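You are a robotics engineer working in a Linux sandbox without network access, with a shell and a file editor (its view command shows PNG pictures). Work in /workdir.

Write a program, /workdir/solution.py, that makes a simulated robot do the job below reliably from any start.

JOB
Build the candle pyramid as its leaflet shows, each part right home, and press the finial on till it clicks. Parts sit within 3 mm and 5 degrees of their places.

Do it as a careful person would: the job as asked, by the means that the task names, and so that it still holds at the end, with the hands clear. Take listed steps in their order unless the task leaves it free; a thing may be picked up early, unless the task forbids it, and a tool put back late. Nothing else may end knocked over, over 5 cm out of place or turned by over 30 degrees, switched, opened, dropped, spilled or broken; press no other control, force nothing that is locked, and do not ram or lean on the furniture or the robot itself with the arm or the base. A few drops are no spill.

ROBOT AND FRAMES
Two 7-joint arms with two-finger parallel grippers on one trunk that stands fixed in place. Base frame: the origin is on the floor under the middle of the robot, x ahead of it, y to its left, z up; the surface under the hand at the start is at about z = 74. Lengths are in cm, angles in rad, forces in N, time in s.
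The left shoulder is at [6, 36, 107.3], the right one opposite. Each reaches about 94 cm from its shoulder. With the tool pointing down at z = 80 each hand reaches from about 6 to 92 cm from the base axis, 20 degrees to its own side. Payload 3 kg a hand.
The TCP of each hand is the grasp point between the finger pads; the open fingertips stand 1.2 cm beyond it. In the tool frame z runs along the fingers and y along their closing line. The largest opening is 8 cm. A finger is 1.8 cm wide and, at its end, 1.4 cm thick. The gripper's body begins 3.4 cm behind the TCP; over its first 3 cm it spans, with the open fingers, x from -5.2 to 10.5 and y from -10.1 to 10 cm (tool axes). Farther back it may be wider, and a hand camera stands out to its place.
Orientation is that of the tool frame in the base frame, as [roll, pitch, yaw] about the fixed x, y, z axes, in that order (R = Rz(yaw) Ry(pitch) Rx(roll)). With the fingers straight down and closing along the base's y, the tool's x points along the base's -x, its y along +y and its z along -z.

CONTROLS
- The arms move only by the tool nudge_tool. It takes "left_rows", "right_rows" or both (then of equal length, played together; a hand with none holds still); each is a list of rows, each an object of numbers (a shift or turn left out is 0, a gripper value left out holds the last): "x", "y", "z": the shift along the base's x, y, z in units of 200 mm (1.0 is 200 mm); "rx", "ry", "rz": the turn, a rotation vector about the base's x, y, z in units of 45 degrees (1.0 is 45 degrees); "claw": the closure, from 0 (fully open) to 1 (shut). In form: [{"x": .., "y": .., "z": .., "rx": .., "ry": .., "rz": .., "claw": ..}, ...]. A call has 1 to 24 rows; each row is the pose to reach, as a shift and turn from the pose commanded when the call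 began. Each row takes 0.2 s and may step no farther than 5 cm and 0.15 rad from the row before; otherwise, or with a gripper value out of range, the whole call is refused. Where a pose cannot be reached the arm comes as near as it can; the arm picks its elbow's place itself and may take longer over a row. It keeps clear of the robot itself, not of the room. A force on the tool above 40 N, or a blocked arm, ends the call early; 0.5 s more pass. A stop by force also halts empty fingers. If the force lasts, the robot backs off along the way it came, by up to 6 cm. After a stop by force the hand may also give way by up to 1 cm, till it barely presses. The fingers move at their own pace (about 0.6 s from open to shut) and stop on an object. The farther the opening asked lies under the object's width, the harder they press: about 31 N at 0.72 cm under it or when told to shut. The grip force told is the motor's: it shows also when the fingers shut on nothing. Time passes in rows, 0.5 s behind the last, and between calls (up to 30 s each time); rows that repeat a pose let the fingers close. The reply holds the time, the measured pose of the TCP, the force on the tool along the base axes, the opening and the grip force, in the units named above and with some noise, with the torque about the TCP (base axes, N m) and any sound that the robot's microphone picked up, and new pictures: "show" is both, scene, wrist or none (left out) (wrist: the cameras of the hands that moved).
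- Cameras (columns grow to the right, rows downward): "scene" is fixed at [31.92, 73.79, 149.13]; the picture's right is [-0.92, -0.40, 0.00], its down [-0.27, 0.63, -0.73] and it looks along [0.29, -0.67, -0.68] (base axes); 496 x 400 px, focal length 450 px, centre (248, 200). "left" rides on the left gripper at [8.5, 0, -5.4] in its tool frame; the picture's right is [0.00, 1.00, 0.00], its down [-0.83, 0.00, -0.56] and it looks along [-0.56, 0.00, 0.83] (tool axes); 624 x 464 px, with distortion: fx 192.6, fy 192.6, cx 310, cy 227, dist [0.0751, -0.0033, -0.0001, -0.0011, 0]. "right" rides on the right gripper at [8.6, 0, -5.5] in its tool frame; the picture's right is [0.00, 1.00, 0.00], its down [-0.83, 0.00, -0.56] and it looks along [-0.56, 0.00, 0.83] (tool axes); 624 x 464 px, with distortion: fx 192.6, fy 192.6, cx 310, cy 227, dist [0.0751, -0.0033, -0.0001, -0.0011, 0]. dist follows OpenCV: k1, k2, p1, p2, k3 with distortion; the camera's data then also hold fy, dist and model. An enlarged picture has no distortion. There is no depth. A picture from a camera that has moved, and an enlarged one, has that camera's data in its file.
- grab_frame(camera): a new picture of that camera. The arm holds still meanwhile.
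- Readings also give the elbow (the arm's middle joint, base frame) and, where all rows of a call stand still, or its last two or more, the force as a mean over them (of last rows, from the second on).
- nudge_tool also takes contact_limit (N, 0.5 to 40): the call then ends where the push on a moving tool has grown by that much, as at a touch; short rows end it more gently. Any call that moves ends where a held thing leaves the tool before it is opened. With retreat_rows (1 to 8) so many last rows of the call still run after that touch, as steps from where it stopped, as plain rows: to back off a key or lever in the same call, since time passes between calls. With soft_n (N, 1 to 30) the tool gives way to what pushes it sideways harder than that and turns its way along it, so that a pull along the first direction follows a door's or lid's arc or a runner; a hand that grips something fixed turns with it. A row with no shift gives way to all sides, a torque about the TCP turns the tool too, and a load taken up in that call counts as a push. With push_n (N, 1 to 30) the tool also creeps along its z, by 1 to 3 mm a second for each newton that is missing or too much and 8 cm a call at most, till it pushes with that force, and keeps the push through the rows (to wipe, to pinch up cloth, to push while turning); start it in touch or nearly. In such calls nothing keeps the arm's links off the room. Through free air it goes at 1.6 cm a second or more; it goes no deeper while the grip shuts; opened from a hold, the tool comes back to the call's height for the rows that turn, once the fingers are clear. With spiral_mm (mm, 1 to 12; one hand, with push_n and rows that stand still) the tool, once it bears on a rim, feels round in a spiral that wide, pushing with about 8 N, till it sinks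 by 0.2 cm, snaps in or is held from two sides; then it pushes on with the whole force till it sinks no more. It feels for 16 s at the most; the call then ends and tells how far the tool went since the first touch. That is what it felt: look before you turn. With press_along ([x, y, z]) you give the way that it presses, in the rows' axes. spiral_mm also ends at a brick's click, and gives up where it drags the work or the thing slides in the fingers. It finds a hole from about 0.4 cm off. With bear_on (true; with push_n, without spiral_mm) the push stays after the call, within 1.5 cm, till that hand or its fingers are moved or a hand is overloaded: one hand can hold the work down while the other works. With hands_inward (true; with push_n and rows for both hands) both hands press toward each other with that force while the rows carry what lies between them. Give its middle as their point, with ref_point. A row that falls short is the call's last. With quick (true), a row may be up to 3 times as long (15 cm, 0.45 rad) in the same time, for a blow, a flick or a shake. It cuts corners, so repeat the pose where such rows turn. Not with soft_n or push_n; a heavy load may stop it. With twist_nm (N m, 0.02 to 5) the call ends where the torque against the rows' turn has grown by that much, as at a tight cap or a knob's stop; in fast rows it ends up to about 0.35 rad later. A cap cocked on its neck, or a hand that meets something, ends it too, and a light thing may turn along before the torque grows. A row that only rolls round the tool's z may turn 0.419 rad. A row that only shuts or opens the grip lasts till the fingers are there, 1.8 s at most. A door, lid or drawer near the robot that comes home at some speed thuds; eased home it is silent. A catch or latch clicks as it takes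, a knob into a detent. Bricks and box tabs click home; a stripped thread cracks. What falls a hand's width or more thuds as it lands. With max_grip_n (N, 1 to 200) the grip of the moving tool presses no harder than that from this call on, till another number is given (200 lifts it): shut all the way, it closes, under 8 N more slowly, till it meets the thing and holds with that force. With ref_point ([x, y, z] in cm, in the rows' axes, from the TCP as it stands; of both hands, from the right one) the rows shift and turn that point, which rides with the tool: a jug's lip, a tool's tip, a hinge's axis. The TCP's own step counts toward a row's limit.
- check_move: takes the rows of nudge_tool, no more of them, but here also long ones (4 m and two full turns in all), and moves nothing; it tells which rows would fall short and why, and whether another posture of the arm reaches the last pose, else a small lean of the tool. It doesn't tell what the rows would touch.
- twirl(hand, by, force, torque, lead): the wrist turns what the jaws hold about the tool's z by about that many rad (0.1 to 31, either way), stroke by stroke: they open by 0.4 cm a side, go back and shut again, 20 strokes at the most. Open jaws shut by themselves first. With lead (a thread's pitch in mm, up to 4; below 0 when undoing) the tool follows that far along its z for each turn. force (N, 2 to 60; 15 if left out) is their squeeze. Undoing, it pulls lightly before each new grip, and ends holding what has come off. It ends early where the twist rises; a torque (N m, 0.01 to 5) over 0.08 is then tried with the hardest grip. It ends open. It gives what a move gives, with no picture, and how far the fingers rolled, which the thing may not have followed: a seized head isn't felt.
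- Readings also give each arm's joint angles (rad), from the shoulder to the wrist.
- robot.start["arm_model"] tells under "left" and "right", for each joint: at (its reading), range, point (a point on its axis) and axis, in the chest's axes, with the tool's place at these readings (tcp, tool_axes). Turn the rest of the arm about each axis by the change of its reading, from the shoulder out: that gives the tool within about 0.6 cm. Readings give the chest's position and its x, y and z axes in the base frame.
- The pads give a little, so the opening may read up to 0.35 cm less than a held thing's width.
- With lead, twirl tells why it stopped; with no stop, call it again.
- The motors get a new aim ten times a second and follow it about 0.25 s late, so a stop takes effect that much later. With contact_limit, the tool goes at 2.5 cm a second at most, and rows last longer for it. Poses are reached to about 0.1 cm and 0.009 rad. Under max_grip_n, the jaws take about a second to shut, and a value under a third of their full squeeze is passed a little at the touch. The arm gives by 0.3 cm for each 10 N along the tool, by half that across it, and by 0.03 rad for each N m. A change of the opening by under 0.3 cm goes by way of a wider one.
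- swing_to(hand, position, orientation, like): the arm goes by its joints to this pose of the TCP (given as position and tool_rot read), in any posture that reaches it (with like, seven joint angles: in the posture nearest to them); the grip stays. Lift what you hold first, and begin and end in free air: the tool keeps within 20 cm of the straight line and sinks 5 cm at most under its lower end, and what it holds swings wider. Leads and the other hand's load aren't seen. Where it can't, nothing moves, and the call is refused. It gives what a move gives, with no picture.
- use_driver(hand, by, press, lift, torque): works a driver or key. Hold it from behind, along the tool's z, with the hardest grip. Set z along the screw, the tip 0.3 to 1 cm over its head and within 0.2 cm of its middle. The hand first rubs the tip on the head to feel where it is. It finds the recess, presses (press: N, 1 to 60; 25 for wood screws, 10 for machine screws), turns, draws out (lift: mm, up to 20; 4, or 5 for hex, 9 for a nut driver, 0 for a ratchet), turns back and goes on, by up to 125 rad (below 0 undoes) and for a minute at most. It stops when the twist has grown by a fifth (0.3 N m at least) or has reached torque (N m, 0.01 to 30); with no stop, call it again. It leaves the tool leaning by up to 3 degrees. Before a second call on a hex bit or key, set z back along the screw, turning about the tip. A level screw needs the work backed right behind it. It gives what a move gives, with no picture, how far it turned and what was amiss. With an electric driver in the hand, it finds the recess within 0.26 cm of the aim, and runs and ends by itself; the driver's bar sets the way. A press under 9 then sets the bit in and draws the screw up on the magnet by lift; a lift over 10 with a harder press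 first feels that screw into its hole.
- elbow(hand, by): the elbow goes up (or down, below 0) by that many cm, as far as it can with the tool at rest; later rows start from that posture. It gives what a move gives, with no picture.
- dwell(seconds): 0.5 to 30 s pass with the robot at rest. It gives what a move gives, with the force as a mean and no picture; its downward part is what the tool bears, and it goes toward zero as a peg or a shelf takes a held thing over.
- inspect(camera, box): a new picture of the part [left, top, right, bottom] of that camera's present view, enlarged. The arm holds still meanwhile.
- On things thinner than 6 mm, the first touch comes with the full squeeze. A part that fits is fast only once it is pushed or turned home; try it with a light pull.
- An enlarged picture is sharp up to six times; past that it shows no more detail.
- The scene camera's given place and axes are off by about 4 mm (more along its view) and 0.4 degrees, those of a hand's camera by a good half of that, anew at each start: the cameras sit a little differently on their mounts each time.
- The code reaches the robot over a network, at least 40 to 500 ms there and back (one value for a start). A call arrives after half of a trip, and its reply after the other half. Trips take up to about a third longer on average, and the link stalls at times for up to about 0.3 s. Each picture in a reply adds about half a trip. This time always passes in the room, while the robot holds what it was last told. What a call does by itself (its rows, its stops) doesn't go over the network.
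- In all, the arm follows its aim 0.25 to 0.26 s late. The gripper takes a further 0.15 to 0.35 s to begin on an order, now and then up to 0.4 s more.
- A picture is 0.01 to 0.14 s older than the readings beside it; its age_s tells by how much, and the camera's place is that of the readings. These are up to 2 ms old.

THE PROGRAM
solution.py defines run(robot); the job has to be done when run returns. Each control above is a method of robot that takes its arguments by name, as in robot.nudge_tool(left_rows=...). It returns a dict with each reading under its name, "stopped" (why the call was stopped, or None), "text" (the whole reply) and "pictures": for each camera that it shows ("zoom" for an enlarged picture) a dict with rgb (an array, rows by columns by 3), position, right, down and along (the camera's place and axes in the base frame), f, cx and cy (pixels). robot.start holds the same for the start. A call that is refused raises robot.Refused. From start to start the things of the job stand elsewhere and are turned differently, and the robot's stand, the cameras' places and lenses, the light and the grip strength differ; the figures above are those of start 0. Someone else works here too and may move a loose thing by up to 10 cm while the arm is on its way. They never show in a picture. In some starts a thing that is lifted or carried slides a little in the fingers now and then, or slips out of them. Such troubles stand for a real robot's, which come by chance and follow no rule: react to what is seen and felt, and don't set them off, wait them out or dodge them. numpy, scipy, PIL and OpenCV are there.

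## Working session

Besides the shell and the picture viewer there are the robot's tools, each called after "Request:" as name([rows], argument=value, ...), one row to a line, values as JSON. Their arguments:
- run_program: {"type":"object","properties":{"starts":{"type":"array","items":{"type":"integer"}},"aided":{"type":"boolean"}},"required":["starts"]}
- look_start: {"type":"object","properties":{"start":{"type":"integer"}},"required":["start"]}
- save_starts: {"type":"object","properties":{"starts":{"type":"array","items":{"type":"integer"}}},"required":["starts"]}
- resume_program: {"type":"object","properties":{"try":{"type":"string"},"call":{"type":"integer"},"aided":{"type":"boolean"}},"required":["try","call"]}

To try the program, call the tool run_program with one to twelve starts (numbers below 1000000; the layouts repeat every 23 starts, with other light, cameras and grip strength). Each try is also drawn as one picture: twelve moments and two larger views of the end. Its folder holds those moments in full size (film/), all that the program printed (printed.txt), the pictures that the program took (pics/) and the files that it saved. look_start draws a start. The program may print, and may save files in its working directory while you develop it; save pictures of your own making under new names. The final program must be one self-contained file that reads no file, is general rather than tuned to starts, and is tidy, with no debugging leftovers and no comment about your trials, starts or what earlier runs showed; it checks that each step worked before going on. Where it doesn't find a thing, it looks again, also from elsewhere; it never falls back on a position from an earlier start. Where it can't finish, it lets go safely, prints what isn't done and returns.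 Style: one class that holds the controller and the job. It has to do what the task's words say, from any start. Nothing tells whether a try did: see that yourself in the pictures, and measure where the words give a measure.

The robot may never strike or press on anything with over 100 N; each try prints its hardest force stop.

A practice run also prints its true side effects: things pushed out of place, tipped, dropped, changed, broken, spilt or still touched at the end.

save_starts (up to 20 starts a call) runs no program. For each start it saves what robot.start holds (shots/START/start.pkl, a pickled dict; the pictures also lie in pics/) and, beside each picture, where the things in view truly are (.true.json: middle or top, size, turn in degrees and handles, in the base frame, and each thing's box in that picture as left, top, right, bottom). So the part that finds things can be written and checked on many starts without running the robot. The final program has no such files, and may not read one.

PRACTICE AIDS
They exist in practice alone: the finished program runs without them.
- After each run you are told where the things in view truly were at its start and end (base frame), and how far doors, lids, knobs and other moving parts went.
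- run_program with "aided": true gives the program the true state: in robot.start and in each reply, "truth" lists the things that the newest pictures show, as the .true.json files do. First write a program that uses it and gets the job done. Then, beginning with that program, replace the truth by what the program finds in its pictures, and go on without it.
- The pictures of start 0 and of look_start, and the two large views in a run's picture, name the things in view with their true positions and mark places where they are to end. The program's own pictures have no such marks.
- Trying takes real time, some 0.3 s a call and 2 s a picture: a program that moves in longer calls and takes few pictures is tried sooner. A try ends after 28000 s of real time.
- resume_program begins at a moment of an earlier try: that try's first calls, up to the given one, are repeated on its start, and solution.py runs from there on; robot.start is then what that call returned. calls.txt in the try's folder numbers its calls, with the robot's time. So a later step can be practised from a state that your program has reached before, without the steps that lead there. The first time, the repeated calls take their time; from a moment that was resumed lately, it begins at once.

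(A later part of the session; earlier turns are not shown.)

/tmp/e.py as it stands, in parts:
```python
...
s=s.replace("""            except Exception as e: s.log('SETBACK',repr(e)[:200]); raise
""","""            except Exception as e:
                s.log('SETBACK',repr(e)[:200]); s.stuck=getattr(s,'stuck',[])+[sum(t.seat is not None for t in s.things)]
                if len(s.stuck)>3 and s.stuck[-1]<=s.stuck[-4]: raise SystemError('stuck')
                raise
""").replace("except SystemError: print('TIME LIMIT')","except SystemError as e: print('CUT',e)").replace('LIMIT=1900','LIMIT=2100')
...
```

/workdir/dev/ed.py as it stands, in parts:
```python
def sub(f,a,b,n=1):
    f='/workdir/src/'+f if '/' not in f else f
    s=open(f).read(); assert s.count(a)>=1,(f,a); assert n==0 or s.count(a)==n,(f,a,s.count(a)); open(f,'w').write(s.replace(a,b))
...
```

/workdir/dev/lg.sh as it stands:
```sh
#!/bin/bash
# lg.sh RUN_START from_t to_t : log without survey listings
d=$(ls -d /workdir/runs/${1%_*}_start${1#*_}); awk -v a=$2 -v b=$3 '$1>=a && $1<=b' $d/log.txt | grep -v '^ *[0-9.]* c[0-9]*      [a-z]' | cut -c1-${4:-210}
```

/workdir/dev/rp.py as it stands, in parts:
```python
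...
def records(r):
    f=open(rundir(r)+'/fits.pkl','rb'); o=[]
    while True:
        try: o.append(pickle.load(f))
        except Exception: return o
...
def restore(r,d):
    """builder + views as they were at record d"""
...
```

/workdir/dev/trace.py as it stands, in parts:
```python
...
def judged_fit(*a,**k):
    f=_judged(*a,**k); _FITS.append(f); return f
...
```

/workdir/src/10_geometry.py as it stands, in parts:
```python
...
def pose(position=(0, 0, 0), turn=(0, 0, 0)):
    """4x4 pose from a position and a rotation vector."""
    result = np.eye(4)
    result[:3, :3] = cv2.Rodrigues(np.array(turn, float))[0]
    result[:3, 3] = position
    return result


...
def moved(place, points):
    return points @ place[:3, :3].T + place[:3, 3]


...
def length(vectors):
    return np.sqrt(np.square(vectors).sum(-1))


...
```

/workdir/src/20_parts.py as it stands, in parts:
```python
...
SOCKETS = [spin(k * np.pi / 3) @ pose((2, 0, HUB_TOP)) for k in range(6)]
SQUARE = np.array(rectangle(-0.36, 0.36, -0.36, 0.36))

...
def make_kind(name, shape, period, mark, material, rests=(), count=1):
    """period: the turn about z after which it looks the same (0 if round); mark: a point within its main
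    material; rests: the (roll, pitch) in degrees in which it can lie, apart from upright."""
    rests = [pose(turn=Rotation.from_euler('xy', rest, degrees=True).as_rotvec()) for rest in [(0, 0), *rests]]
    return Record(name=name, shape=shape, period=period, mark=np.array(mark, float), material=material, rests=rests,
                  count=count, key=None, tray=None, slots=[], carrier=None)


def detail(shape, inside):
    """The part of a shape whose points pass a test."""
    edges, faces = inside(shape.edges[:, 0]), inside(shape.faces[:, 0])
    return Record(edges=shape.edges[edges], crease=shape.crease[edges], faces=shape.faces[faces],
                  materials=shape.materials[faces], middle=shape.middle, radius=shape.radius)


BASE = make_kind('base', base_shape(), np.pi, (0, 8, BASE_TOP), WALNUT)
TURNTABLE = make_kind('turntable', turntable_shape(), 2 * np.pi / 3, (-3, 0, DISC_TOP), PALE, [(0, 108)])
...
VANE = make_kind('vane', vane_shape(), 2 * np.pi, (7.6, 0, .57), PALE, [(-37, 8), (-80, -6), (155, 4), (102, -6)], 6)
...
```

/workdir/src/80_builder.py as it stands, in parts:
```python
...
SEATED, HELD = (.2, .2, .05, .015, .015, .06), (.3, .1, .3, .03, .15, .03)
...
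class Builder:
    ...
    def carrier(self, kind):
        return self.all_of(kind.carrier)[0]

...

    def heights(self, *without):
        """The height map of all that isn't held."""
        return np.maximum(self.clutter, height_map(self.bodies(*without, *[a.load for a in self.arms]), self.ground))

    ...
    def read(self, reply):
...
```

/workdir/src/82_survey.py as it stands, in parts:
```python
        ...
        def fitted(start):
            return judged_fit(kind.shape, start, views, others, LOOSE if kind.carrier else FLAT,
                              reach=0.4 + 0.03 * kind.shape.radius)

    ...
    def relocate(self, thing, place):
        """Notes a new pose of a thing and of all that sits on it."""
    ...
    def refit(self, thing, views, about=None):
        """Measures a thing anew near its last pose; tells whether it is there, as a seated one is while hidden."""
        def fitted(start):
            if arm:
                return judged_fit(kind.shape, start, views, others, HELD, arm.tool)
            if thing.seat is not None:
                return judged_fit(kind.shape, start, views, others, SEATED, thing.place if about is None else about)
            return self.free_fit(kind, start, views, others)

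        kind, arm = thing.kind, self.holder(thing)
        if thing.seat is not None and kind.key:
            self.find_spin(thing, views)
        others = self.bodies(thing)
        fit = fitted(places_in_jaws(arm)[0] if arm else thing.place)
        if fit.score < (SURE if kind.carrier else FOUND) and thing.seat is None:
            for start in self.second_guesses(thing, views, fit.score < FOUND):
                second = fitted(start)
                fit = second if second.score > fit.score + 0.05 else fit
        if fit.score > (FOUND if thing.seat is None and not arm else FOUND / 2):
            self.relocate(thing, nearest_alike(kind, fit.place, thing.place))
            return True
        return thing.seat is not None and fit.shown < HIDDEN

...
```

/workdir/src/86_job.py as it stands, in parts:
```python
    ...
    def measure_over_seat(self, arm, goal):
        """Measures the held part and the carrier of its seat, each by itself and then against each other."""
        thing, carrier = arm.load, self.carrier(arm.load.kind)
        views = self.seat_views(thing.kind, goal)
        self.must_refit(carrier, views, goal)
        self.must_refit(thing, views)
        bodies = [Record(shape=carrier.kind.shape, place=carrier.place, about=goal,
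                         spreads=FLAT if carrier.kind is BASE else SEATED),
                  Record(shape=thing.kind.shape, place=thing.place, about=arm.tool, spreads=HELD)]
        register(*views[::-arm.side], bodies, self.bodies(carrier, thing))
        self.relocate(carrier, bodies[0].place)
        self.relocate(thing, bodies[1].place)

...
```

View /workdir/runs/029_start166/film.png

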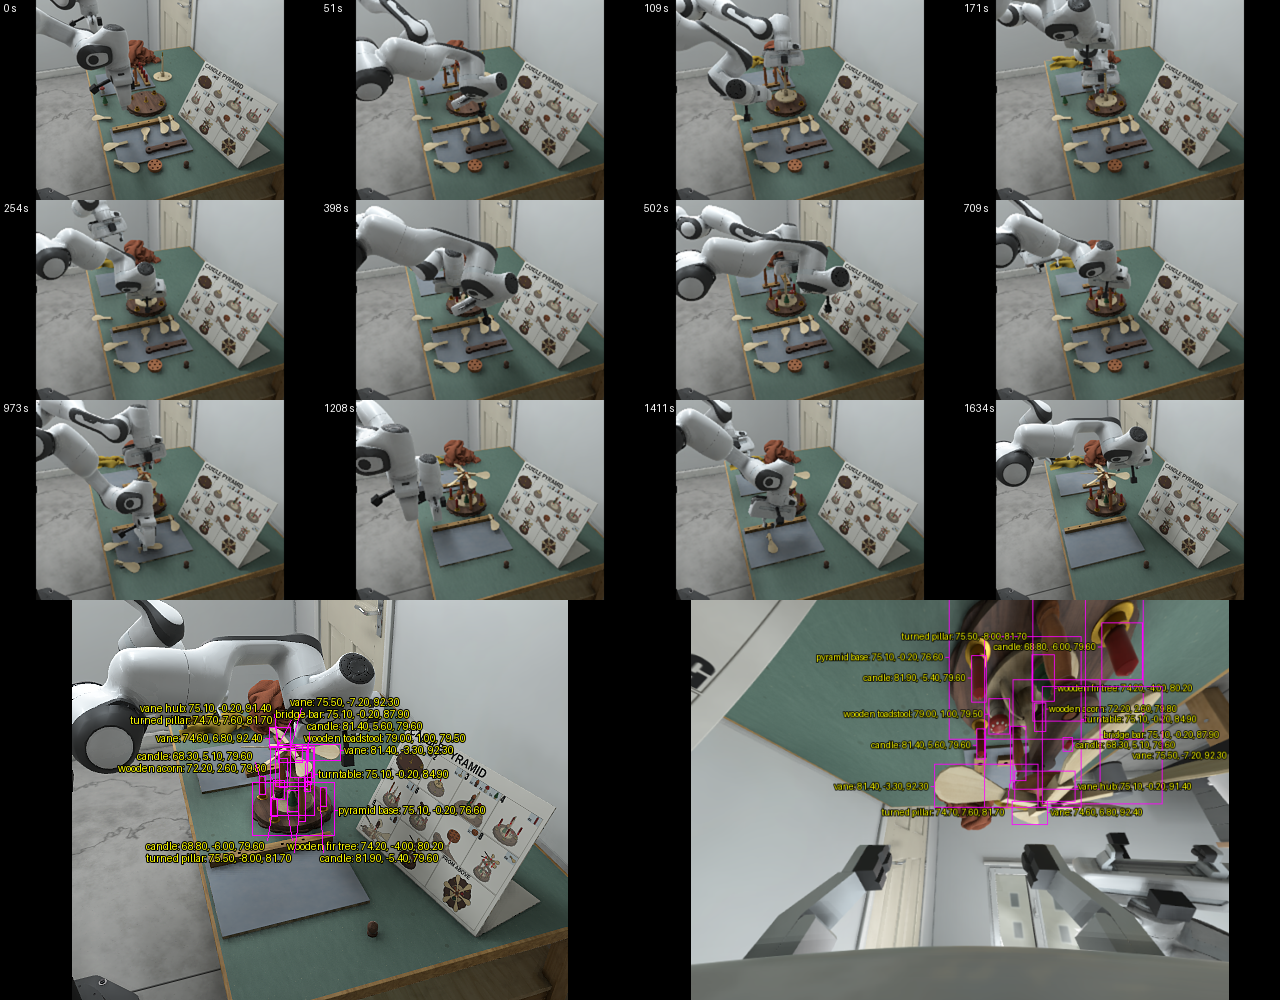

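```bash
cd /workdir; dev/lg.sh 029_166 1400 1520 230 | head -90
```

```text
1400.5 c780    straighten right 16.5 [-0.4  0.   0.7  2.4  1.4  0.7 -2.2] [ 0.1  0.   0.2  2.4  1.4  0.7 -2.1]
1400.5 c780    travel right (55.20 -13.71 97.94 | 179.9 50.0 -106.5) [ 0.1  0.   0.2  2.4  1.4  0.7 -2.1] planned [ 0.3  0.   0.   2.4  1.4  0.7 -2.1]
1400.5 c780    post right True [-23. -23.  12.] [ 0.1  0.   0.2  2.4  1.4  0.7 -2.1]
1400.5 c781 REVIEW
1400.5 c781   fit#246 candle tray loose OK ['0.65/0.69'] sh 5.9 d [-0.    0.07  0.01] [ 0.1 -0.4 -0. ] (69.02 27.60 73.85 | -0.1 -0.0 0.1)
1400.5 c781   fit#247 vane tray loose OK ['0.65/0.72'] sh 4.3 d [-0.09 -0.2  -0.01] [-0.  -0.   0.1] (65.53 -26.81 73.89 | -0.1 -0.1 0.2)
1400.5 c781   fit#248 leaflet loose OK ['0.42/0.53'] sh 1.9 d [ 0.14 -0.28  0.02] [0.1 0.  0.1] (93.14 -34.86 73.99 | 0.1 0.0 13.6)
1400.5 c781   spin turntable 0.0
1400.5 c781   fit#249 turntable seated OK ['0.57/0.66'] sh 2.6 d [-0.01 -0.01  0.04] [0.1 0.2 0.7] (75.19 -0.19 76.34 | -0.2 0.0 -99.8)
1400.5 c781   fit#250 fir tree seated OK ['0.46/0.54'] sh 3.6 d [-0.04  0.03  0.11] [-0.2  0.1  0. ] (74.45 -4.09 77.14 | 0.1 0.1 79.3)
1400.5 c781   fit#251 toadstool seated OK ['0.42/0.53'] sh 3.9 d [ 0.07 -0.03  0.12] [0.2 0.2 0.2] (78.99 1.18 77.15 | -0.2 -0.3 168.3)
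1400.5 c781   fit#252 acorn seated OK ['0.46/0.52'] sh 4.1 d [0.06 0.01 0.11] [-0.1 -0.2 -0.2] (72.16 2.40 77.14 | 0.1 0.1 -173.7)
1400.5 c781   fit#253 candle seated OK ['0.56/0.64'] sh 3.7 d [ 0.01 -0.    0.04] [ 0.1  0.1 -0.1] (82.03 -5.38 76.31 | -0.1 -0.1 168.5)
1400.5 c781   fit#254 candle seated OK ['0.54/0.64'] sh 2.8 d [ 0.06 -0.02  0.02] [-0.1  0.2 -0.4] (81.55 5.65 76.28 | -0.2 -0.0 -88.3)
1400.5 c781   fit#255 candle seated OK ['0.52/0.58'] sh 3.8 d [0.   0.11 0.04] [ 0.1  0.3 -0. ] (68.32 5.13 76.31 | 0.1 0.3 -0.1)
1400.5 c781   fit#256 candle seated OK ['0.50/0.56'] sh 3.3 d [-0.01  0.04  0.04] [-0.2  0.2  0.3] (68.85 -5.98 76.31 | -0.2 -0.2 -99.8)
1400.5 c781   fit#257 pillar seated OK ['0.39/0.45'] sh 2.9 d [-0.    0.06  0.04] [ 0.2  0.2 -0. ] (75.55 -7.90 74.77 | 0.3 -0.1 64.2)
1400.5 c781   fit#258 pillar seated OK ['0.62/0.67'] sh 2.9 d [-0.01  0.06  0.05] [ 0.1  0.1 -0. ] (74.78 7.68 74.78 | -0.0 0.2 -44.4)
1400.5 c781   fit#259 bridge bar seated OK ['0.54/0.67'] sh 2.3 d [-0.01 -0.03  0.07] [-0.1  0.4 -0.2] (75.17 -0.21 87.15 | 0.4 0.0 92.6)
1400.5 c781   spin hub -1.0
1400.5 c781   fit#260 hub seated OK ['0.46/0.57'] sh 2.0 d [0.03 0.02 0.07] [-0.3 -0.1  0.2] (75.21 -0.17 90.46 | -0.8 -1.5 97.9)
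1400.5 c781   fit#261 vane seated OK ['0.55/0.60'] sh 3.4 d [-0.13  0.    0.  ] [ 1.5 -0.9 -2.1] (73.45 -1.43 92.20 | -0.5 5.1 -144.0)
1400.5 c781   fit#262 vane loose OK ['0.73/0.75', '0.04/0.08', '0.48/0.58'] sh 4.7 d [ 0.   -0.03  0.  ] [-0.   0.3 -0.1] (60.22 -23.87 76.10 | -37.3 7.4 -91.7)
1400.5 c781   fit#263 vane seated OK ['0.54/0.58'] sh 3.7 d [-0.08 -0.18  0.11] [-0.9 -2.4 -1.7] (77.00 -1.14 92.30 | 0.6 1.8 -24.1)
1400.5 c781   fit#264 vane seated OK ['0.63/0.65'] sh 3.2 d [-0.07 -0.16  0.03] [ 0.8 -1.4 -2.6] (75.30 -2.32 92.24 | 0.5 3.9 -84.3)
1400.5 c781   fit#265 vane seated OK ['0.55/0.59'] sh 3.6 d [ 0.02 -0.09  0.1 ] [ 1.4 -0.3 -2.1] (73.27 0.53 92.25 | -1.3 4.1 155.1)
1400.5 c781   fit#266 vane seated OK ['0.62/0.64'] sh 3.2 d [ 0.01 -0.05  0.14] [ 2.   0.1 -1.3] (74.95 1.88 92.31 | -1.8 1.8 95.7)
1400.5 c781   fit#267 finial loose OK ['0.56/0.61'] sh 2.8 d [0.03 0.01 0.04] [ 1.3 -0.1  0.5] (78.74 -47.37 73.91 | 0.8 -0.0 5.5)
1400.5 c781 stock#268 missing []
1400.5 c781     cal (0.09 -0.03 -0.04 | 0.1 -0.0 0.1) [0. 0. 0.] [-0.02  0.06 -0.1 ]
1400.5 c781     cal (0.06 0.02 0.15 | 0.1 0.1 0.3) [ 0.04 -0.03 -0.  ] [ 0.02 -0.02  0.11]
1400.5 c781 FETCH vane right cost 5.4 seat 5  grip (1.87 0.00 1.29 | 180.0 -18.0 -0.0) skew 0.00 asp | 15.0 0.0 0.0) goal (76.76 1.05 92.14 | 0.0 0.0 37.9) cpu 349
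1410.9 c782    travel right (60.70 -25.90 84.20 | 158.1 -8.9 -85.0) [ 0.3  0.6 -0.1  1.9 -0.1  1.1 -1.4] planned [ 0.2  0.6  0.   1.9 -0.1  1.1 -1.3]
1410.9 c783   fit#269 vane loose OK ['0.74/0.76', '0.02/0.05', '0.24/0.43'] sh 1.6 d [-0.01  0.09 -0.02] [-0.5  1.3  0.4] (60.21 -23.78 76.07 | -38.6 6.9 -91.5)
1415.0 c786   fit#270 vane loose OK ['0.75/0.77', '0.04/0.07', '0.14/0.32'] sh 1.4 d [ 0.01 -0.04  0.02] [ 0.3 -1.3 -0.1] (60.21 -23.82 76.09 | -37.3 7.3 -91.5)
1418.9 c788    cmd r 11 {'contact_limit': 5} (60.86 -25.77 77.26 | 157.6 -9.5 -84.7) F [0.1, -0.3, 1.0] w 2.34 0.1 TOUCH 11 
1420.5 c789    cmd r 2 {} (60.90 -25.77 77.40 | 157.6 -9.2 -84.6) F [0.3, 0.3, 4.3] w 1.16 19.7
1422.3 c791   fit#271 vane held OK ['0.62/0.67'] sh 1.3 d [0.04 0.01 0.11] [-0.2  0.8  0.1] (60.30 -23.88 79.52 | -23.1 7.0 -91.5)
1422.3 c791 SEAT vane right cost 2.0 seat 5  grip (1.78 -0.02 1.60 | -179.1 -17.8 -0.1) skew 0.00 asp | 0.0 0.0 0.0) goal (76.76 1.05 92.14 | 0.0 0.0 37.9) cpu 349
1429.2 c793    straighten right -0.0 [ 0.2  0.8  0.4  1.2 -0.3  0.9 -3.2] [ 0.4  0.8  0.2  1.2 -0.1  0.9 -3.3]
1429.2 c793    travel right (77.91 2.27 98.82 | -179.1 -17.6 37.4) [ 0.4  0.8  0.2  1.2 -0.1  0.9 -3.3] planned [ 0.4  0.8  0.   1.2  0.   0.9 -3.3]
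1431.8 c794    travel left (64.48 30.55 111.84 | -179.6 47.5 112.7) [ 0.1 -0.  -0.1  2.1  1.   1.  -1.8] planned [-0.  -0.  -0.1  2.1  1.   1.  -1.8]
1431.8 c794    post left True [-16.  39.  15.] [ 0.1 -0.  -0.1  2.1  1.   1.  -1.8]
1431.8 c796   fit#272 vane held OK ['0.66/0.68'] sh 1.9 d [0.03 0.09 0.07] [-1.3  1.  -0.1] (76.49 1.28 97.30 | -0.4 1.9 37.5)
1431.8 c798   spin hub 0.0
1431.8 c798   fit#273 hub seated OK ['0.23/0.30'] sh 0.6 d [ 0.02 -0.09 -0.02] [-0.  -0.1 -1.2] (75.20 -0.27 90.32 | -0.0 0.0 96.7)
1434.0 c799    bring () rest [ 0.07 -0.02 -0.06] 0.3 deg
1436.0 c800    bring () rest [ 0.18 -0.18  0.04] 0.3 deg
1436.0 c802   spin hub 1.3
1436.0 c802   fit#274 hub seated OK ['0.21/0.31'] sh 0.5 d [ 0.11 -0.21  0.04] [-0.1  0.1  3.1] (75.31 -0.49 90.36 | 0.1 0.1 99.8)
1436.0 c802   fit#275 vane held OK ['0.61/0.65'] sh 1.3 d [-0.02 -0.02 -0.02] [ 0.3  0.4 -0.1] (76.96 0.73 94.03 | 0.3 -0.0 36.8)
1436.0 c802    reg [-0.06  0.04  0.02]
1437.7 c803    bring () rest [0.01 0.07 0.09] 0.1 deg
1439.5 c804    cmd r 15 {'contact_limit': 5} (78.25 1.75 95.20 | -179.6 -19.9 41.2) F [-0.4, -0.8, 0.9] w 1.16 18.5 TOUCH 6 (
1439.5 c804    bring (0.14, inf) rest [0.04 0.07 1.73] 0.1 deg
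1441.1 c806    bring () rest [-0.05  0.08 -0.01] 0.1 deg
1441.1 c808   spin hub -2.0
1441.1 c808   fit#276 hub seated OK ['0.32/0.46'] sh 0.5 d [-0.01  0.05 -0.01] [ 0.5  0.3 -3.6] (75.35 -0.64 90.36 | -0.1 -0.4 97.1)
1441.1 c808   fit#277 vane held OK ['0.64/0.67'] sh 1.3 d [0.04 0.03 0.03] [-0.   0.1  0. ] (76.85 0.74 94.09 | -0.3 -0.1 40.8)
1441.1 c808    reg [-0.03  0.06  0.04]
1442.8 c809    bring () rest [-0.01 -0.02  0.01] 0.3 deg
1444.5 c810    cmd r 14 {'contact_limit': 5} (78.40 1.39 95.18 | -178.3 -20.1 36.8) F [0.1, 0.3, 0.8] w 1.16 19.2 TOUCH 6 (
1444.5 c810    bring (0.14, inf) rest [ 0.05 -0.04  1.75] 0.4 deg
1446.1 c812    bring () rest [ 0.   -0.06  0.14] 0.4 deg
1446.1 c814   spin hub 1.0
1446.1 c814   fit#278 hub seated OK ['0.35/0.51'] sh 0.5 d [-0.03  0.04  0.  ] [0.1 0.5 1. ] (75.33 -0.60 90.37 | 0.5 -0.7 97.6)
1446.1 c814   fit#279 vane held OK ['0.62/0.66'] sh 1.3 d [-0.02  0.   -0.02] [-0. -0.  0.] (76.95 0.45 94.18 | 0.8 -0.4 36.8)
1446.1 c814    reg [-0.01  0.06  0.05]
1447.8 c815    bring () rest [-0.09  0.03  0.02] 0.7 deg
1449.6 c816    cmd r 15 {'contact_limit': 5} (78.37 1.52 95.19 | -178.3 -20.1 36.8) F [-0.2, -0.2, 0.5] w 1.16 19.5 TOUCH 6 (
1449.6 c816    bring (0.14, inf) rest [0.02 0.05 1.76] 0.7 deg
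1451.2 c818    bring () rest [ 0.06 -0.07 -0.05] 0.7 deg
1451.2 c820   spin hub 0.3
1451.2 c820   fit#280 hub seated OK ['0.30/0.46'] sh 0.5 d [-0.01  0.01 -0.  ] [0.  0.  0.3] (75.33 -0.60 90.38 | 0.6 -0.7 97.5)
1451.2 c820   fit#281 vane held OK ['0.62/0.67'] sh 1.3 d [ 0.01 -0.   -0.03] [ 0.2 -0.  -0.1] (77.05 0.49 93.98 | 0.9 -0.6 36.9)
1451.2 c820    reg [-0.03  0.03  0.05]
1452.9 c821    bring () rest [-0.07  0.05  0.08] 0.9 deg
1454.6 c822    cmd r 15 {'contact_limit': 5} (78.35 1.57 95.18 | -178.3 -20.1 36.8) F [0.9, 0.3, 1.9] w 1.16 19.0 TOUCH 6 (
1454.6 c822    bring (0.14, inf) rest [-0.09  0.03  1.75] 0.9 deg
1456.2 c824    bring () rest [0.04 0.01 0.02] 0.9 deg
1456.2 c826   spin hub 0.7
1456.2 c826   fit#282 hub seated OK ['0.32/0.49'] sh 0.5 d [-0.01  0.08 -0.02] [0.1 0.1 0.3] (75.31 -0.55 90.38 | 0.7 -0.7 97.5)
1456.2 c826   fit#283 vane held OK ['0.63/0.68'] sh 1.3 d [-0.   -0.04 -0.04] [-0.1  0.3 -0.2] (77.00 0.50 94.06 | 1.0 -0.3 36.8)
1456.2 c826    reg [-0.    0.06  0.06]
1457.9 c827    bring () rest [-0.01 -0.04 -0.03] 0.9 deg
1459.6 c828    cmd r 14 {'contact_limit': 5} (78.29 1.64 95.19 | -178.3 -20.1 36.8) F [-0.1, 0.0, 0.8] w 1.16 19.0 TOUCH 5 (
1459.6 c828    bring (0.14, inf) rest [ 0.04 -0.01  1.76] 0.9 deg
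1461.2 c830    bring () rest [-0.05 -0.09  0.08] 0.9 deg
1461.2 c832   spin hub 0.7
1461.2 c832   fit#284 hub seated OK ['0.34/0.48'] sh 0.5 d [-0.07  0.03  0.02] [-0.1  0.3  0.3] (75.28 -0.56 90.41 | 1.0 -0.5 97.8)
```

```bash
cd /workdir; cat dev/pic.py; cat dev/rp.py | head -60; ls runs/029_start166 | head -20; ls runs/029_start166/pics | tail -8
```

```text
"""pic.py RUN call... : the pictures taken at these calls"""
exec(open('/workdir/dev/rp.py').read().split("if __name__")[0])
d=rundir(sys.argv[1]); pics=sorted(glob.glob(d+'/pics/*_zoom.png'),key=lambda p:int(os.path.basename(p).split('_')[0]))
calls=[int(l.split()[0].strip('.:')) for l in open(d+'/calls.txt') if 'inspect' in l]
ims=[]
for c in map(int,sys.argv[2:]):
    k=int(np.argmin(np.abs(np.array(calls)-c))); im=cv2.imread(pics[k]); cv2.putText(im,'c%d'%calls[k],(3,20),0,.7,(0,255,255),2); ims.append(im)
sheet(ims,min(4,len(ims)) if len(ims)>3 else len(ims),w=400)
exec(open('/workdir/dev/load.py').read())
KINDS={k.name:k for k in [BASE,VANE_TRAY,CANDLE_TRAY,LEAFLET]+STEPS}
def rundir(r): return r if '/' in r else sorted(glob.glob('/workdir/runs/*_start%s'%r if '_' not in r else '/workdir/runs/%s_start%s'%tuple(r.split('_'))))[-1]
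def records(r):
    f=open(rundir(r)+'/fits.pkl','rb'); o=[]
    while True:
        try: o.append(pickle.load(f))
        except Exception: return o
_st=pickle.load(open('/workdir/shots/0/start.pkl','rb'))
def restore(r,d):
    """builder + views as they were at record d"""
    b=Builder(Record(start=_st)); pics=sorted(glob.glob(rundir(r)+'/pics/*_zoom.png'),key=lambda p:int(os.path.basename(p).split('_')[0]))
    b.things=[Record(kind=KINDS[n],place=p,seat=s,aside=False) for n,p,s in d['things']]; b.ground=d['ground']
    for a,x in zip(b.arms,d['arms']):
        vars(a).update({k:x[k] for k in('tool','opening','joints','tone','correction','shift','bias')}); a.load=b.things[x['load'][0]] if x['load'] else None
        a.grip=x['grip'] and Record(tool=x['grip'][0],width=x['grip'][1],cost=0)
    vs=[Record(arm=b.arms[v['arm']=='right'],reading=v['reading'],given=v['given'],place=v['place'],f=v['f'],centre=v['centre'],codes=None,ridges=None,surface=None,index=v['index'],
        image=cv2.GaussianBlur(cv2.imread(pics[v['index']])[:,:,::-1].copy(),(0,0),.8),hands=[((FINGER,PALM,FITTINGS)[k],p) for k,p in v['hands']]) for v in d['views']]
    mark_known(vs,[]); l=sorted(glob.glob(rundir(r)+'/lay*.pkl'))
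    if l: x=pickle.load(open(l[0],'rb')); b.clutter=x['clutter']; b.table=x['table']
    return b,vs
if __name__=='__main__':
    r=sys.argv[1]; R=records(r); ims=[]
    for n in map(int,sys.argv[2:]):
        d=R[n]; b,vs=restore(r,d); t=b.things[d['thing']]; old=t.place; ok=b.refit(t,vs,d['about']); print(n,t.kind.name,ok,show(old),show(t.place))
        if len(vs)>3: vs=sorted(vs,key=lambda v:-v.f/pixels_of(v,old[:3,3])[1]*in_picture(v,pixels_of(v,old[:3,3])[0]))[:2]
        for v in vs:
            im=draw(v,[(t.kind.shape,old)],1,b.bodies(t),(0,0,255)); im=draw(v,[(t.kind.shape,t.place)],1,b.bodies(t),(255,255,0),im); cv2.putText(im,'%d %s'%(n,t.kind.name),(3,20),0,.7,(0,255,255),2); ims.append(im)
    sheet(ims,min(4,len(ims)) if len(ims)>6 else min(3,len(ims)),w=468 if len(ims)>6 else 624)
calls.txt
film
film.png
fits.pkl
lay1.pkl
lay2.pkl
lay3.pkl
lay4.pkl
log.txt
pics
printed.txt
solution.py
965_zoom.json
965_zoom.png
967_zoom.json
967_zoom.png
970_zoom.json
970_zoom.png
972_zoom.json
972_zoom.png
```

```bash
cd /workdir; export OMP_NUM_THREADS=1; dev/lg.sh 029_166 1461 1520 230 | grep -v "bring\|reg " | head -50; grep -n "def sheet" -A8 dev/load.py; python -W ignore dev/rp.py 029_166 273 274 278 280
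```

```text
1461.2 c832   spin hub 0.7
1461.2 c832   fit#284 hub seated OK ['0.34/0.48'] sh 0.5 d [-0.07  0.03  0.02] [-0.1  0.3  0.3] (75.28 -0.56 90.41 | 1.0 -0.5 97.8)
1461.2 c832   fit#285 vane held OK ['0.63/0.67'] sh 1.3 d [ 0.01  0.   -0.04] [ 0.1 -0.3  0.2] (76.94 0.51 94.11 | 0.9 -0.7 37.2)
1464.6 c834    cmd r 15 {'contact_limit': 5} (78.28 1.51 95.14 | -178.4 -18.5 37.3) F [0.7, 0.4, 1.2] w 1.16 19.1 TOUCH 6 (
1466.2 c838   spin hub -0.3
1466.2 c838   fit#286 hub seated OK ['0.35/0.51'] sh 0.5 d [-0.01  0.02 -0.01] [-0.   0.  -0.5] (75.27 -0.52 90.42 | 1.1 -0.4 96.9)
1466.2 c838   fit#287 vane held OK ['0.63/0.67'] sh 1.3 d [-0.03 -0.01  0.02] [-0.2  0.4 -0.4] (76.86 0.57 94.20 | 0.9 1.2 37.2)
1469.7 c840    cmd r 14 {'contact_limit': 5} (78.46 1.52 95.11 | -178.4 -18.5 37.3) F [0.5, -0.3, 0.5] w 1.16 19.4 TOUCH 6 (
1471.3 c844   spin hub 1.7
1471.3 c844   fit#288 hub seated OK ['0.32/0.48'] sh 0.5 d [-0.02  0.03 -0.01] [ 0.1 -0.1  1.2] (75.27 -0.50 90.42 | 1.0 -0.4 97.8)
1471.3 c844   fit#289 vane held OK ['0.65/0.68'] sh 1.3 d [ 0.01  0.02 -0.02] [ 0.1 -0.1  0.2] (76.95 0.62 94.11 | 0.8 0.9 37.5)
1474.8 c846    cmd r 14 {'contact_limit': 5} (78.34 1.66 95.14 | -178.4 -18.5 37.3) F [0.9, -0.1, 0.9] w 1.16 19.4 TOUCH 6 (
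1491.9 c847    cmd r 4 {'push_n': 8, 'spiral_mm': 3, 'press_along': [-0.01666814687582229, 0.005547155599941355, -0.9998456890663061]} (78.32 1.68 94.75 | -178.7 -18.3 38.5) F [1.3, 0.8, 7.8] w 1.17 19.6 the right tool went since 
1494.5 c850   fit#290 vane held OK ['0.15/0.20', '0.31/0.36', '0.15/0.25', '0.14/0.27'] sh 1.2 d [-0.2  -0.21  0.95] [-17.1  22.3   0.6] (76.78 0.50 92.94 | 0.7 29.2 38.3)
1499.6 c852    cmd r 2 {} (78.37 1.68 92.52 | -178.7 -18.2 37.5) F [0.5, 0.8, 0.5] w 2.27 0.0
1499.6 c853   free vane [0.15 0.09 0.16]
1502.7 c856   spin hub -1.0
1502.7 c856   fit#291 hub seated OK ['0.24/0.32'] sh 0.9 d [-0.01  0.02 -0.01] [-0.2 -0.3 -1.7] (75.29 -0.52 90.42 | 0.6 -0.2 95.9)
1502.7 c856   fit#292 vane loose OK ['0.04/0.17', '0.35/0.41', '0.00/0.00', '0.00/0.00', '0.17/0.23', '0.01/0.02', '0.11/0.17', '0.09/0.21', '0.07/0.18'] sh 1.9 d [ -5.23   6.96 -13.79] [-48.8   9.4 -68.1] (71.71 7.60 78.41 | -45.
1502.7 c856   NOTE vane None off [0. 0. 0.] 0.0 deg
1502.7 c856    post left True [-14.  40.  16.] [ 0.1 -0.  -0.1  2.1  1.   1.  -1.8]
1511.9 c859    straighten right 7.5 [-0.   0.1  0.4  2.2  1.2  0.7 -1.9] [ 0.2  0.1  0.2  2.2  1.3  0.7 -1.9]
1511.9 c859    travel right (61.28 -7.71 104.86 | -179.9 50.7 -106.3) [ 0.2  0.1  0.2  2.2  1.3  0.7 -1.9] planned [ 0.3  0.1  0.1  2.2  1.3  0.7 -1.9]
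1511.9 c859    post right True [-17. -17.   9.] [ 0.2  0.1  0.2  2.2  1.3  0.7 -1.9]
1515.8 c861    travel left (85.03 12.07 104.84 | -180.0 50.4 96.1) [ 0.1  0.9  0.   0.9  0.9  1.2 -1.6] planned [ 0.   0.9  0.2  0.9  0.8  1.2 -1.6]
1515.8 c861    post left True [ 9. 22.  9.] [ 0.1  0.9  0.   0.9  0.9  1.2 -1.6]
1519.6 c863    travel right (84.27 -9.37 107.81 | -179.9 36.5 -96.3) [ 0.2  0.9  0.   0.7  0.6  1.3 -1.4] planned [ 0.1  1.   0.1  0.7  0.5  1.3 -1.3]
1519.6 c863    post right True [  8. -19.  14.] [ 0.2  0.9  0.   0.7  0.6  1.3 -1.4]
1519.6 c864 REVIEW
1519.6 c864   spin hub 0.0
1519.6 c864   fit#293 hub seated OK ['0.30/0.39'] sh 2.3 d [-0.05  0.12 -0.01] [-0.2 -0.6 -2.4] (75.25 -0.40 90.41 | -0.0 0.1 93.5)
1519.6 c864   fit#294 vane loose OK ['0.25/0.33', '0.00/0.00', '0.00/0.00', '0.11/0.24', '0.38/0.47', '0.11/0.21', '0.19/0.24', '0.25/0.32', '0.00/0.00', '0.00/0.00'] sh 1.6 d [ 1.4  -3.01 -0.68] [-44.3  26.1 -13.8] (73.11 4.59 77
1519.6 c864 SURVEY
14:def sheet(ims,cols,f='/tmp/a.png',w=468):
15-    o=[]
16-    for im in ims:
17-        h=int(w*464/624); s=min(w/im.shape[1],h/im.shape[0]); im=cv2.resize(im,None,fx=s,fy=s,interpolation=cv2.INTER_AREA if s<1 else cv2.INTER_CUBIC); c=np.zeros((h,w,3),np.uint8); c[:im.shape[0],:im.shape[1]]=im[:h,:w]; o.append(c)
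18-    while len(o)%cols:o.append(o[0]*0)
19-    cv2.imwrite(f,np.vstack([np.hstack(o[i:i+cols]) for i in range(0,len(o),cols)]))
273 hub True (75.18 -0.18 90.34 | 0.0 -0.0 97.9) (75.20 -0.27 90.32 | -0.0 0.0 96.7)
274 hub True (75.20 -0.27 90.32 | -0.0 0.0 96.7) (75.31 -0.49 90.36 | 0.1 0.1 99.8)
278 hub True (75.36 -0.64 90.37 | 0.1 -0.6 96.7) (75.33 -0.60 90.37 | 0.5 -0.7 97.6)
280 hub True (75.34 -0.61 90.38 | 0.6 -0.6 97.2) (75.33 -0.60 90.38 | 0.6 -0.7 97.5)
```

View /tmp/a.png

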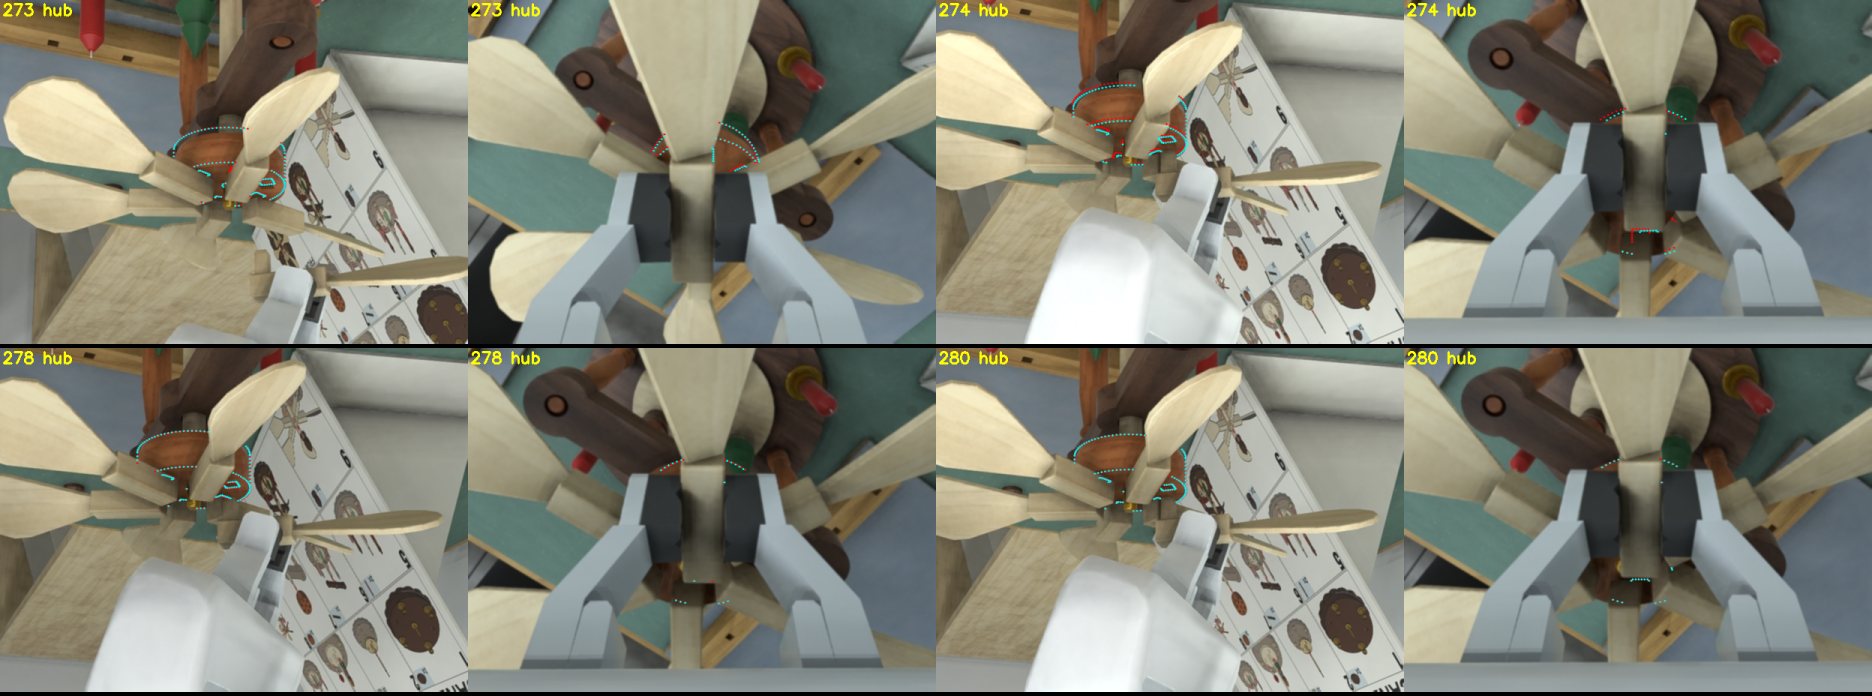

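```bash
cd /workdir; export OMP_NUM_THREADS=1; cat dev/ins.py; python dev/ins.py 029; python dev/ins.py 027; cat dev/load.py | head -30
```

```text
"""ins.py RUN : per seating the heights (above home) at which each lowering ended"""
import sys,re,glob
for f in sorted(glob.glob('/workdir/runs/%s_start*/log.txt'%sys.argv[1])):
    o=[]
    for l in open(f):
        m=re.search(r' SEAT (\w+)',l)
        if m: o.append([m[1][:3],int(float(l.split()[0]))])
        m=re.search(r'bring \(0.14, inf\) rest \[(.*)\]',l)
        if m: o[-1].append('%.1f'%(float(m[1].split()[2])-.3))
        if 'spiral' in l and 'cmd' in l: o[-1].append('S')
        if 'soft_n' in l: o[-1].append('P')
        if 'NOTE' in l and 'None' in l and o: o[-1].append('NONE')
    print(f.split('/')[3][9:],' '.join(x[0]+('@%d'%x[1] if len(x)!=3 else '')+':'+','.join(x[2:]) for x in o if len(x)!=3 or len(sys.argv)>2),'(%d)'%len(o))
161 can@447:1.5,1.3,0.1 bri@701:2.9,0.0 van@1046:1.2,-0.0 (19)
162 van@698:1.2,1.3,-0.0 (19)
163  (19)
164 can@598:1.5,0.0 van@1049:1.2,0.0 (19)
165 can@730:1.3,-0.0 van@1223:1.2,-0.0 (19)
166 bri@739:0.8,0.0 hub@795:3.0,3.0,0.1 van@1422:1.4,1.4,1.5,1.4,1.5,1.4,1.4,1.4,S,NONE,NONE,NONE (18)
167 toa@497:1.1,0.0 can@577:1.3,-0.0 hub@1058:2.9,0.0 van@1515:1.2,-0.0 (19)
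168 hub@959: van@1105:1.3,0.0 van@1448:1.4,1.3,1.3,1.3,1.3,0.0 fin@1677:0.2,NONE (21)
169 van@1138:1.3,1.4,1.3,1.3,1.3,1.4,0.1 (19)
170 van@1044:1.1,-0.1 fin@1249:1.1,0.0 (19)
171 fin@1176:0.2,NONE (20)
172 van@1116:-0.0,NONE fin@1349:1.1,1.1,-0.0 (19)
138 van@875:1.3,0.0 (18)
140 van@1012:1.2,1.2,1.2,-0.1 van@1088:1.3,-0.0 (19)
141 hub@943:2.9,2.9,-0.0 van@1245:1.1,1.1,-0.1 (19)
142 fin@1316:1.1,-0.0 (19)
143 can@451:1.4,-0.0 can@505:1.2,0.0 van@1054:-0.0,NONE van@1117:1.2,-0.1 van@1206:1.2,-0.1 (19)
145 tur@115:2.8,0.0 hub@807:3.0,0.1 (19)
148 can@591:1.4,0.1 can@644:1.3,0.0 van@1382:-0.1,NONE fin@1456:0.2,NONE (20)
150 van@1308:1.2,-0.1 fin@1464:1.0,1.1,1.1,0.0 (19)
155 tur@172:2.8,2.8,-0.1 can@669:1.4,0.0 van@1004:0.8,-0.2 (19)
156  (19)
158 van@1013:1.2,1.2,1.2,-0.1 fin@1067:1.0,0.0 (19)
159  (19)
import glob,pickle,time,sys,os
_src=''.join(open(_f).read() for _f in sorted(glob.glob('/workdir/src/*.py'))); _f='/tmp/all_%d.py'%(hash(_src)%1); open(_f,'w').write(_src); exec(compile(_src,_f,'exec'))
np.set_printoptions(suppress=True,precision=2,linewidth=170)
def P(x,y,z,yaw=0,roll=0,pitch=0):
    T=np.eye(4);T[:3,3]=x,y,z;T[:3,:3]=Rotation.from_euler('xyz',np.radians([roll,pitch,yaw])).as_matrix();return T
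def show(T): return '(%.2f %.2f %.2f | %.1f %.1f %.1f)'%(*T[:3,3],*np.degrees(Rotation.from_matrix(T[:3,:3]).as_euler('xyz')))
def draw(v,bodies,s=1,others=(),colour=(255,255,0),im=None):
    if im is None: im=np.ascontiguousarray(cv2.resize(v.image[:,:,::-1],None,fx=s,fy=s,interpolation=cv2.INTER_CUBIC))
    for shape,place in bodies:
        i=outline_points(shape,place,v.place[:3,3],[*others,*v.hands],700); u,_=pixels_of(v,moved(place,shape.edges[i,0]))
        for a in (u+.5)*s-.5:
            if abs(a).max()<5000: cv2.circle(im,(int(a[0]*16),int(a[1]*16)),11,colour,-1,cv2.LINE_AA,4)
    return im
def sheet(ims,cols,f='/tmp/a.png',w=468):
    o=[]
    for im in ims:
        h=int(w*464/624); s=min(w/im.shape[1],h/im.shape[0]); im=cv2.resize(im,None,fx=s,fy=s,interpolation=cv2.INTER_AREA if s<1 else cv2.INTER_CUBIC); c=np.zeros((h,w,3),np.uint8); c[:im.shape[0],:im.shape[1]]=im[:h,:w]; o.append(c)
    while len(o)%cols:o.append(o[0]*0)
    cv2.imwrite(f,np.vstack([np.hstack(o[i:i+cols]) for i in range(0,len(o),cols)]))
```

```bash
cd /workdir; export OMP_NUM_THREADS=1; cat > dev/t_hub.py <<'EOF'
"""t_hub.py RUN... : the hub as measured over each vane's seat, against the base's axis"""
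exec(open('/workdir/dev/rp.py').read().split("if __name__")[0])
for r in sys.argv[1:]:
  for dr in sorted(glob.glob('/workdir/runs/%s'%r)):
    R=records(dr); out=[]
    for n,d in enumerate(R):
        if d['what']=='refit' and d['things'][d['thing']][0]=='hub' and d['about'] is not None and any(a['load'] for a in d['arms']):
            base=d['things'][0][1]; riders=sum(t[0]=='vane' and t[2] is not None for t in d['things'])
            after=[t for t in R[n+2]['things'] if t[0]=='hub'][0][1] if n+2<len(R) else None
            if after is not None: out.append('%d:%d'%(riders,round(100*length((after-base)[:2,3]))))
    print(dr[-12:],' '.join(out))
EOF
python -W ignore dev/t_hub.py '029_*' '027_*'
```

```text
029_start161 0:3 1:6 2:5 3:6 4:7 4:7 5:9 6:1
029_start162 0:7 1:8 1:9 1:7 2:6 3:5 4:5 5:8 6:6
029_start163 0:6 1:9 2:13 3:10 4:8 5:4 6:4
029_start164 0:6 1:13 2:5 2:5 3:17 4:3 5:5 6:4
029_start165 0:5 1:1 1:2 2:2 3:8 4:10 5:9 6:12
029_start166 0:1 1:15 2:4 3:3 4:1 5:55 5:51 5:47 5:49 5:46 5:39 5:37 5:39
029_start167 0:2 1:6 2:1 3:4 4:6 5:5 5:7 6:5
029_start168 0:9 0:6 1:13 2:12 3:14 4:27 4:26 4:24 4:27 4:26 4:18 5:27 6:5 6:5
029_start169 0:10 1:13 2:16 3:3 4:16 4:9 4:11 4:10 4:14 4:15 4:15 5:4 6:15
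029_start170 0:5 1:7 2:4 3:11 4:12 4:13 5:2 6:4 6:4
029_start171 0:7 1:1 2:6 3:8 4:5 5:6 6:5 6:5
029_start172 0:6 1:21 2:16 3:8 4:6 5:6 6:6 6:10 6:1
027_start138 0:9 1:5 2:7 2:4 3:5 4:12 5:7
027_start140 0:2 1:7 2:2 3:16 3:18 3:19 3:18 4:7 4:5 5:5 6:11
027_start141 0:4 1:3 2:12 3:4 4:15 4:17 4:20 5:20 6:15
027_start142 0:4 1:7 2:7 3:4 4:6 5:10 6:1 6:1
027_start143 0:8 1:12 2:9 3:15 4:3 4:6 5:6 5:6 6:7
027_start145 0:5 1:12 2:7 3:2 4:4 5:3 6:8
027_start148 0:6 1:5 2:8 3:8 4:12 5:7 6:7 6:8
027_start150 0:11 1:0 2:12 3:4 3:11 4:6 5:8 6:26 6:29 6:32 6:24
027_start155 0:3 1:6 2:9 2:1 3:4 4:21 5:6 6:8
027_start156 0:2 1:0 2:3 3:5 4:4 5:7 6:5
027_start158 0:8 1:10 2:9 3:3 4:2 5:4 5:23 5:20 5:21 6:9 6:7
027_start159 0:3 1:10 2:9 3:15 4:6 5:1 6:12
```

```bash
cd /workdir; export OMP_NUM_THREADS=1; python - <<'EOF'
exec(open('/workdir/dev/ed.py').read())
sub('src/20_parts.py','''BASE = make_kind('base',''','''def united(shape, parts):
    """The shape with parts on it, each a (shape, pose), of whose edges only those at the foot count."""
    whole = Record(**vars(shape))
    for part, place in parts:
        foot = detail(part, lambda p: length(p) < FOOT)
        foot.edges = foot.edges @ place[:3, :3].T + np.outer([1, 0, 0, 0], place[:3, 3])
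        whole.edges, whole.crease = np.concatenate([whole.edges, foot.edges]), np.r_[whole.crease, foot.crease]
        whole.solids = whole.solids + [Record(**vars(s) | {'local': s.local @ inverse(place)}) for s in part.solids]
        whole.radius = max(whole.radius, length(moved(place, part.middle) - shape.middle) + part.radius)
    return whole


BASE = make_kind('base',''')
sub('src/20_parts.py','''SQUARE = np''','''FOOT, DROOP = 2.2, pose(turn=(0, .047, 0))
SQUARE = np''')
EOF
cat dev/ed.py; grep -n "FOOT\|DROOP" src/*.py
```

```text
def sub(f,a,b,n=1):
    f='/workdir/src/'+f if '/' not in f else f
    s=open(f).read(); assert s.count(a)>=1,(f,a); assert n==0 or s.count(a)==n,(f,a,s.count(a)); open(f,'w').write(s.replace(a,b))
def swap(f,start,end,new):
    """replaces from the start marker up to (not including) the end marker"""
    f='/workdir/src/'+f if '/' not in f else f
    s=open(f).read(); assert s.count(start)==1,(start,s.count(start)); i=s.index(start); j=s.index(end,i+1) if end else len(s); open(f,'w').write(s[:i]+new+s[j:])
src/20_parts.py:9:FOOT, DROOP = 2.2, pose(turn=(0, .047, 0))
src/20_parts.py:93:        foot = detail(part, lambda p: length(p) < FOOT)
```

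```bash
cd /workdir; export OMP_NUM_THREADS=1; python - <<'EOF'
exec(open('/workdir/dev/ed.py').read())
sub('80_builder.py','''    def heights(self, *without):''','''    def measured(self, thing):
        """The shape by which a thing is measured, and the things in it: the hub hides under its vanes' stems."""
        vanes = [rider for rider in self.riders(thing) if rider.kind is VANE]
        return united(thing.kind.shape, [(VANE.shape, SOCKETS[vane.seat] @ DROOP) for vane in vanes]), [thing, *vanes]

    def heights(self, *without):''')
sub('82_survey.py','''                return judged_fit(kind.shape, start, views, others, SEATED, thing.place if about is None else about)''',
'''                return judged_fit(shape, start, views, others, SEATED, thing.place if about is None else about)''')
sub('82_survey.py','''        others = self.bodies(thing)
        fit = fitted(places_in_jaws''','''        shape, members = self.measured(thing)
        others = self.bodies(*members)
        fit = fitted(places_in_jaws''')
sub('86_job.py','''        bodies = [Record(shape=carrier.kind.shape, place''','''        shape, members = self.measured(carrier)
        bodies = [Record(shape=shape, place''')
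sub('86_job.py','''self.bodies(carrier, thing))''','''self.bodies(thing, *members))''')
EOF
cat > dev/t_hub2.py <<'EOF'
"""t_hub2.py RUN... : re-measures the hub over each vane's seat (first try only) with several feet"""
exec(open('/workdir/dev/rp.py').read().split("if __name__")[0])
feet=[0,1.5,2.2,3.6]; rows=[]
for r in sys.argv[1:]:
  for dr in sorted(glob.glob('/workdir/runs/%s'%r)):
    R=records(dr); last=None
    for n,d in enumerate(R):
        if d['what']=='refit' and d['things'][d['thing']][0]=='hub' and d['about'] is not None and any(a['load'] for a in d['arms']):
            riders=sum(t[0]=='vane' and t[2] is not None for t in d['things'])
            if riders==last or riders<2: continue
            last=riders; row=[riders]
            for FOOT in feet:
                b,vs=restore(dr,R[n-1]); hub=b.things[d['thing']]; base=b.things[0]
                if R[n-1]['thing']==d['thing']:
                    b.refit(hub,vs,None); start=hub.place
                else: start=None
                b,vs=restore(dr,d); hub=b.things[d['thing']]
                if start is not None: b.relocate(hub,start)
                arm=[a for a in b.arms if a.load][0]; b.seat_views=lambda *a: vs
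                try: b.measure_over_seat(arm,d['about']); row.append(round(100*length((hub.place-base.place)[:2,3])))
                except RuntimeError: row.append(99)
            rows.append(row)
            if max(row[1:])>14: print(dr[-12:],n,row,flush=True)
rows=np.array(rows)
for k in range(2,7): print(k,np.sqrt((rows[rows[:,0]==k,1:]**2).mean(0)),rows[rows[:,0]==k,1:].max(0))
EOF
time python -W ignore dev/t_hub2.py '029_*' '027_*'
```

```text
029_start161 207 [4, 7, 15, 9, 6]
029_start164 215 [3, 17, 16, 16, 15]
029_start165 241 [5, 9, 12, 12, 18]
029_start166 274 [5, 54, 42, 30, 11]
029_start168 270 [4, 26, 19, 17, 5]
029_start168 298 [5, 27, 17, 11, 7]
029_start169 190 [2, 16, 16, 17, 16]
029_start169 210 [4, 15, 13, 12, 13]
029_start170 178 [2, 4, 4, 17, 3]
029_start172 225 [2, 15, 14, 14, 14]
027_start140 185 [3, 16, 4, 6, 4]
027_start141 182 [2, 12, 15, 11, 9]
027_start141 202 [4, 15, 15, 6, 9]
027_start141 216 [5, 37, 10, 5, 7]
027_start143 196 [3, 15, 12, 11, 11]
027_start150 234 [5, 28, 10, 9, 8]
027_start150 244 [6, 29, 13, 13, 10]
Still running in the background as job /tmp/bash_jobs.1000/d4dab7d39b88 (pid 9043).
```

```bash
cd /workdir; tail -12 /tmp/bash_jobs.1000/d4dab7d39b88/stdout; cat /tmp/bash_jobs.1000/d4dab7d39b88/stderr
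```

```text
027_start141 216 [5, 37, 10, 5, 7]
027_start143 196 [3, 15, 12, 11, 11]
027_start150 234 [5, 28, 10, 9, 8]
027_start150 244 [6, 29, 13, 13, 10]
027_start158 210 [5, 29, 9, 6, 1]
027_start159 184 [2, 9, 11, 12, 15]
027_start159 194 [3, 15, 14, 13, 13]
2 [8.56 8.46 9.29 8.27] [16 16 17 16]
3 [8.91 8.18 7.86 8.12] [17 16 16 15]
4 [9.7  8.36 7.05 6.89] [26 19 17 13]
5 [17.45 11.68  9.39  7.53] [54 42 30 18]
6 [9.45 7.23 6.54 6.  ] [29 13 13 10]

real	11m19.884s
user	9m4.199s
sys	0m5.023s
```

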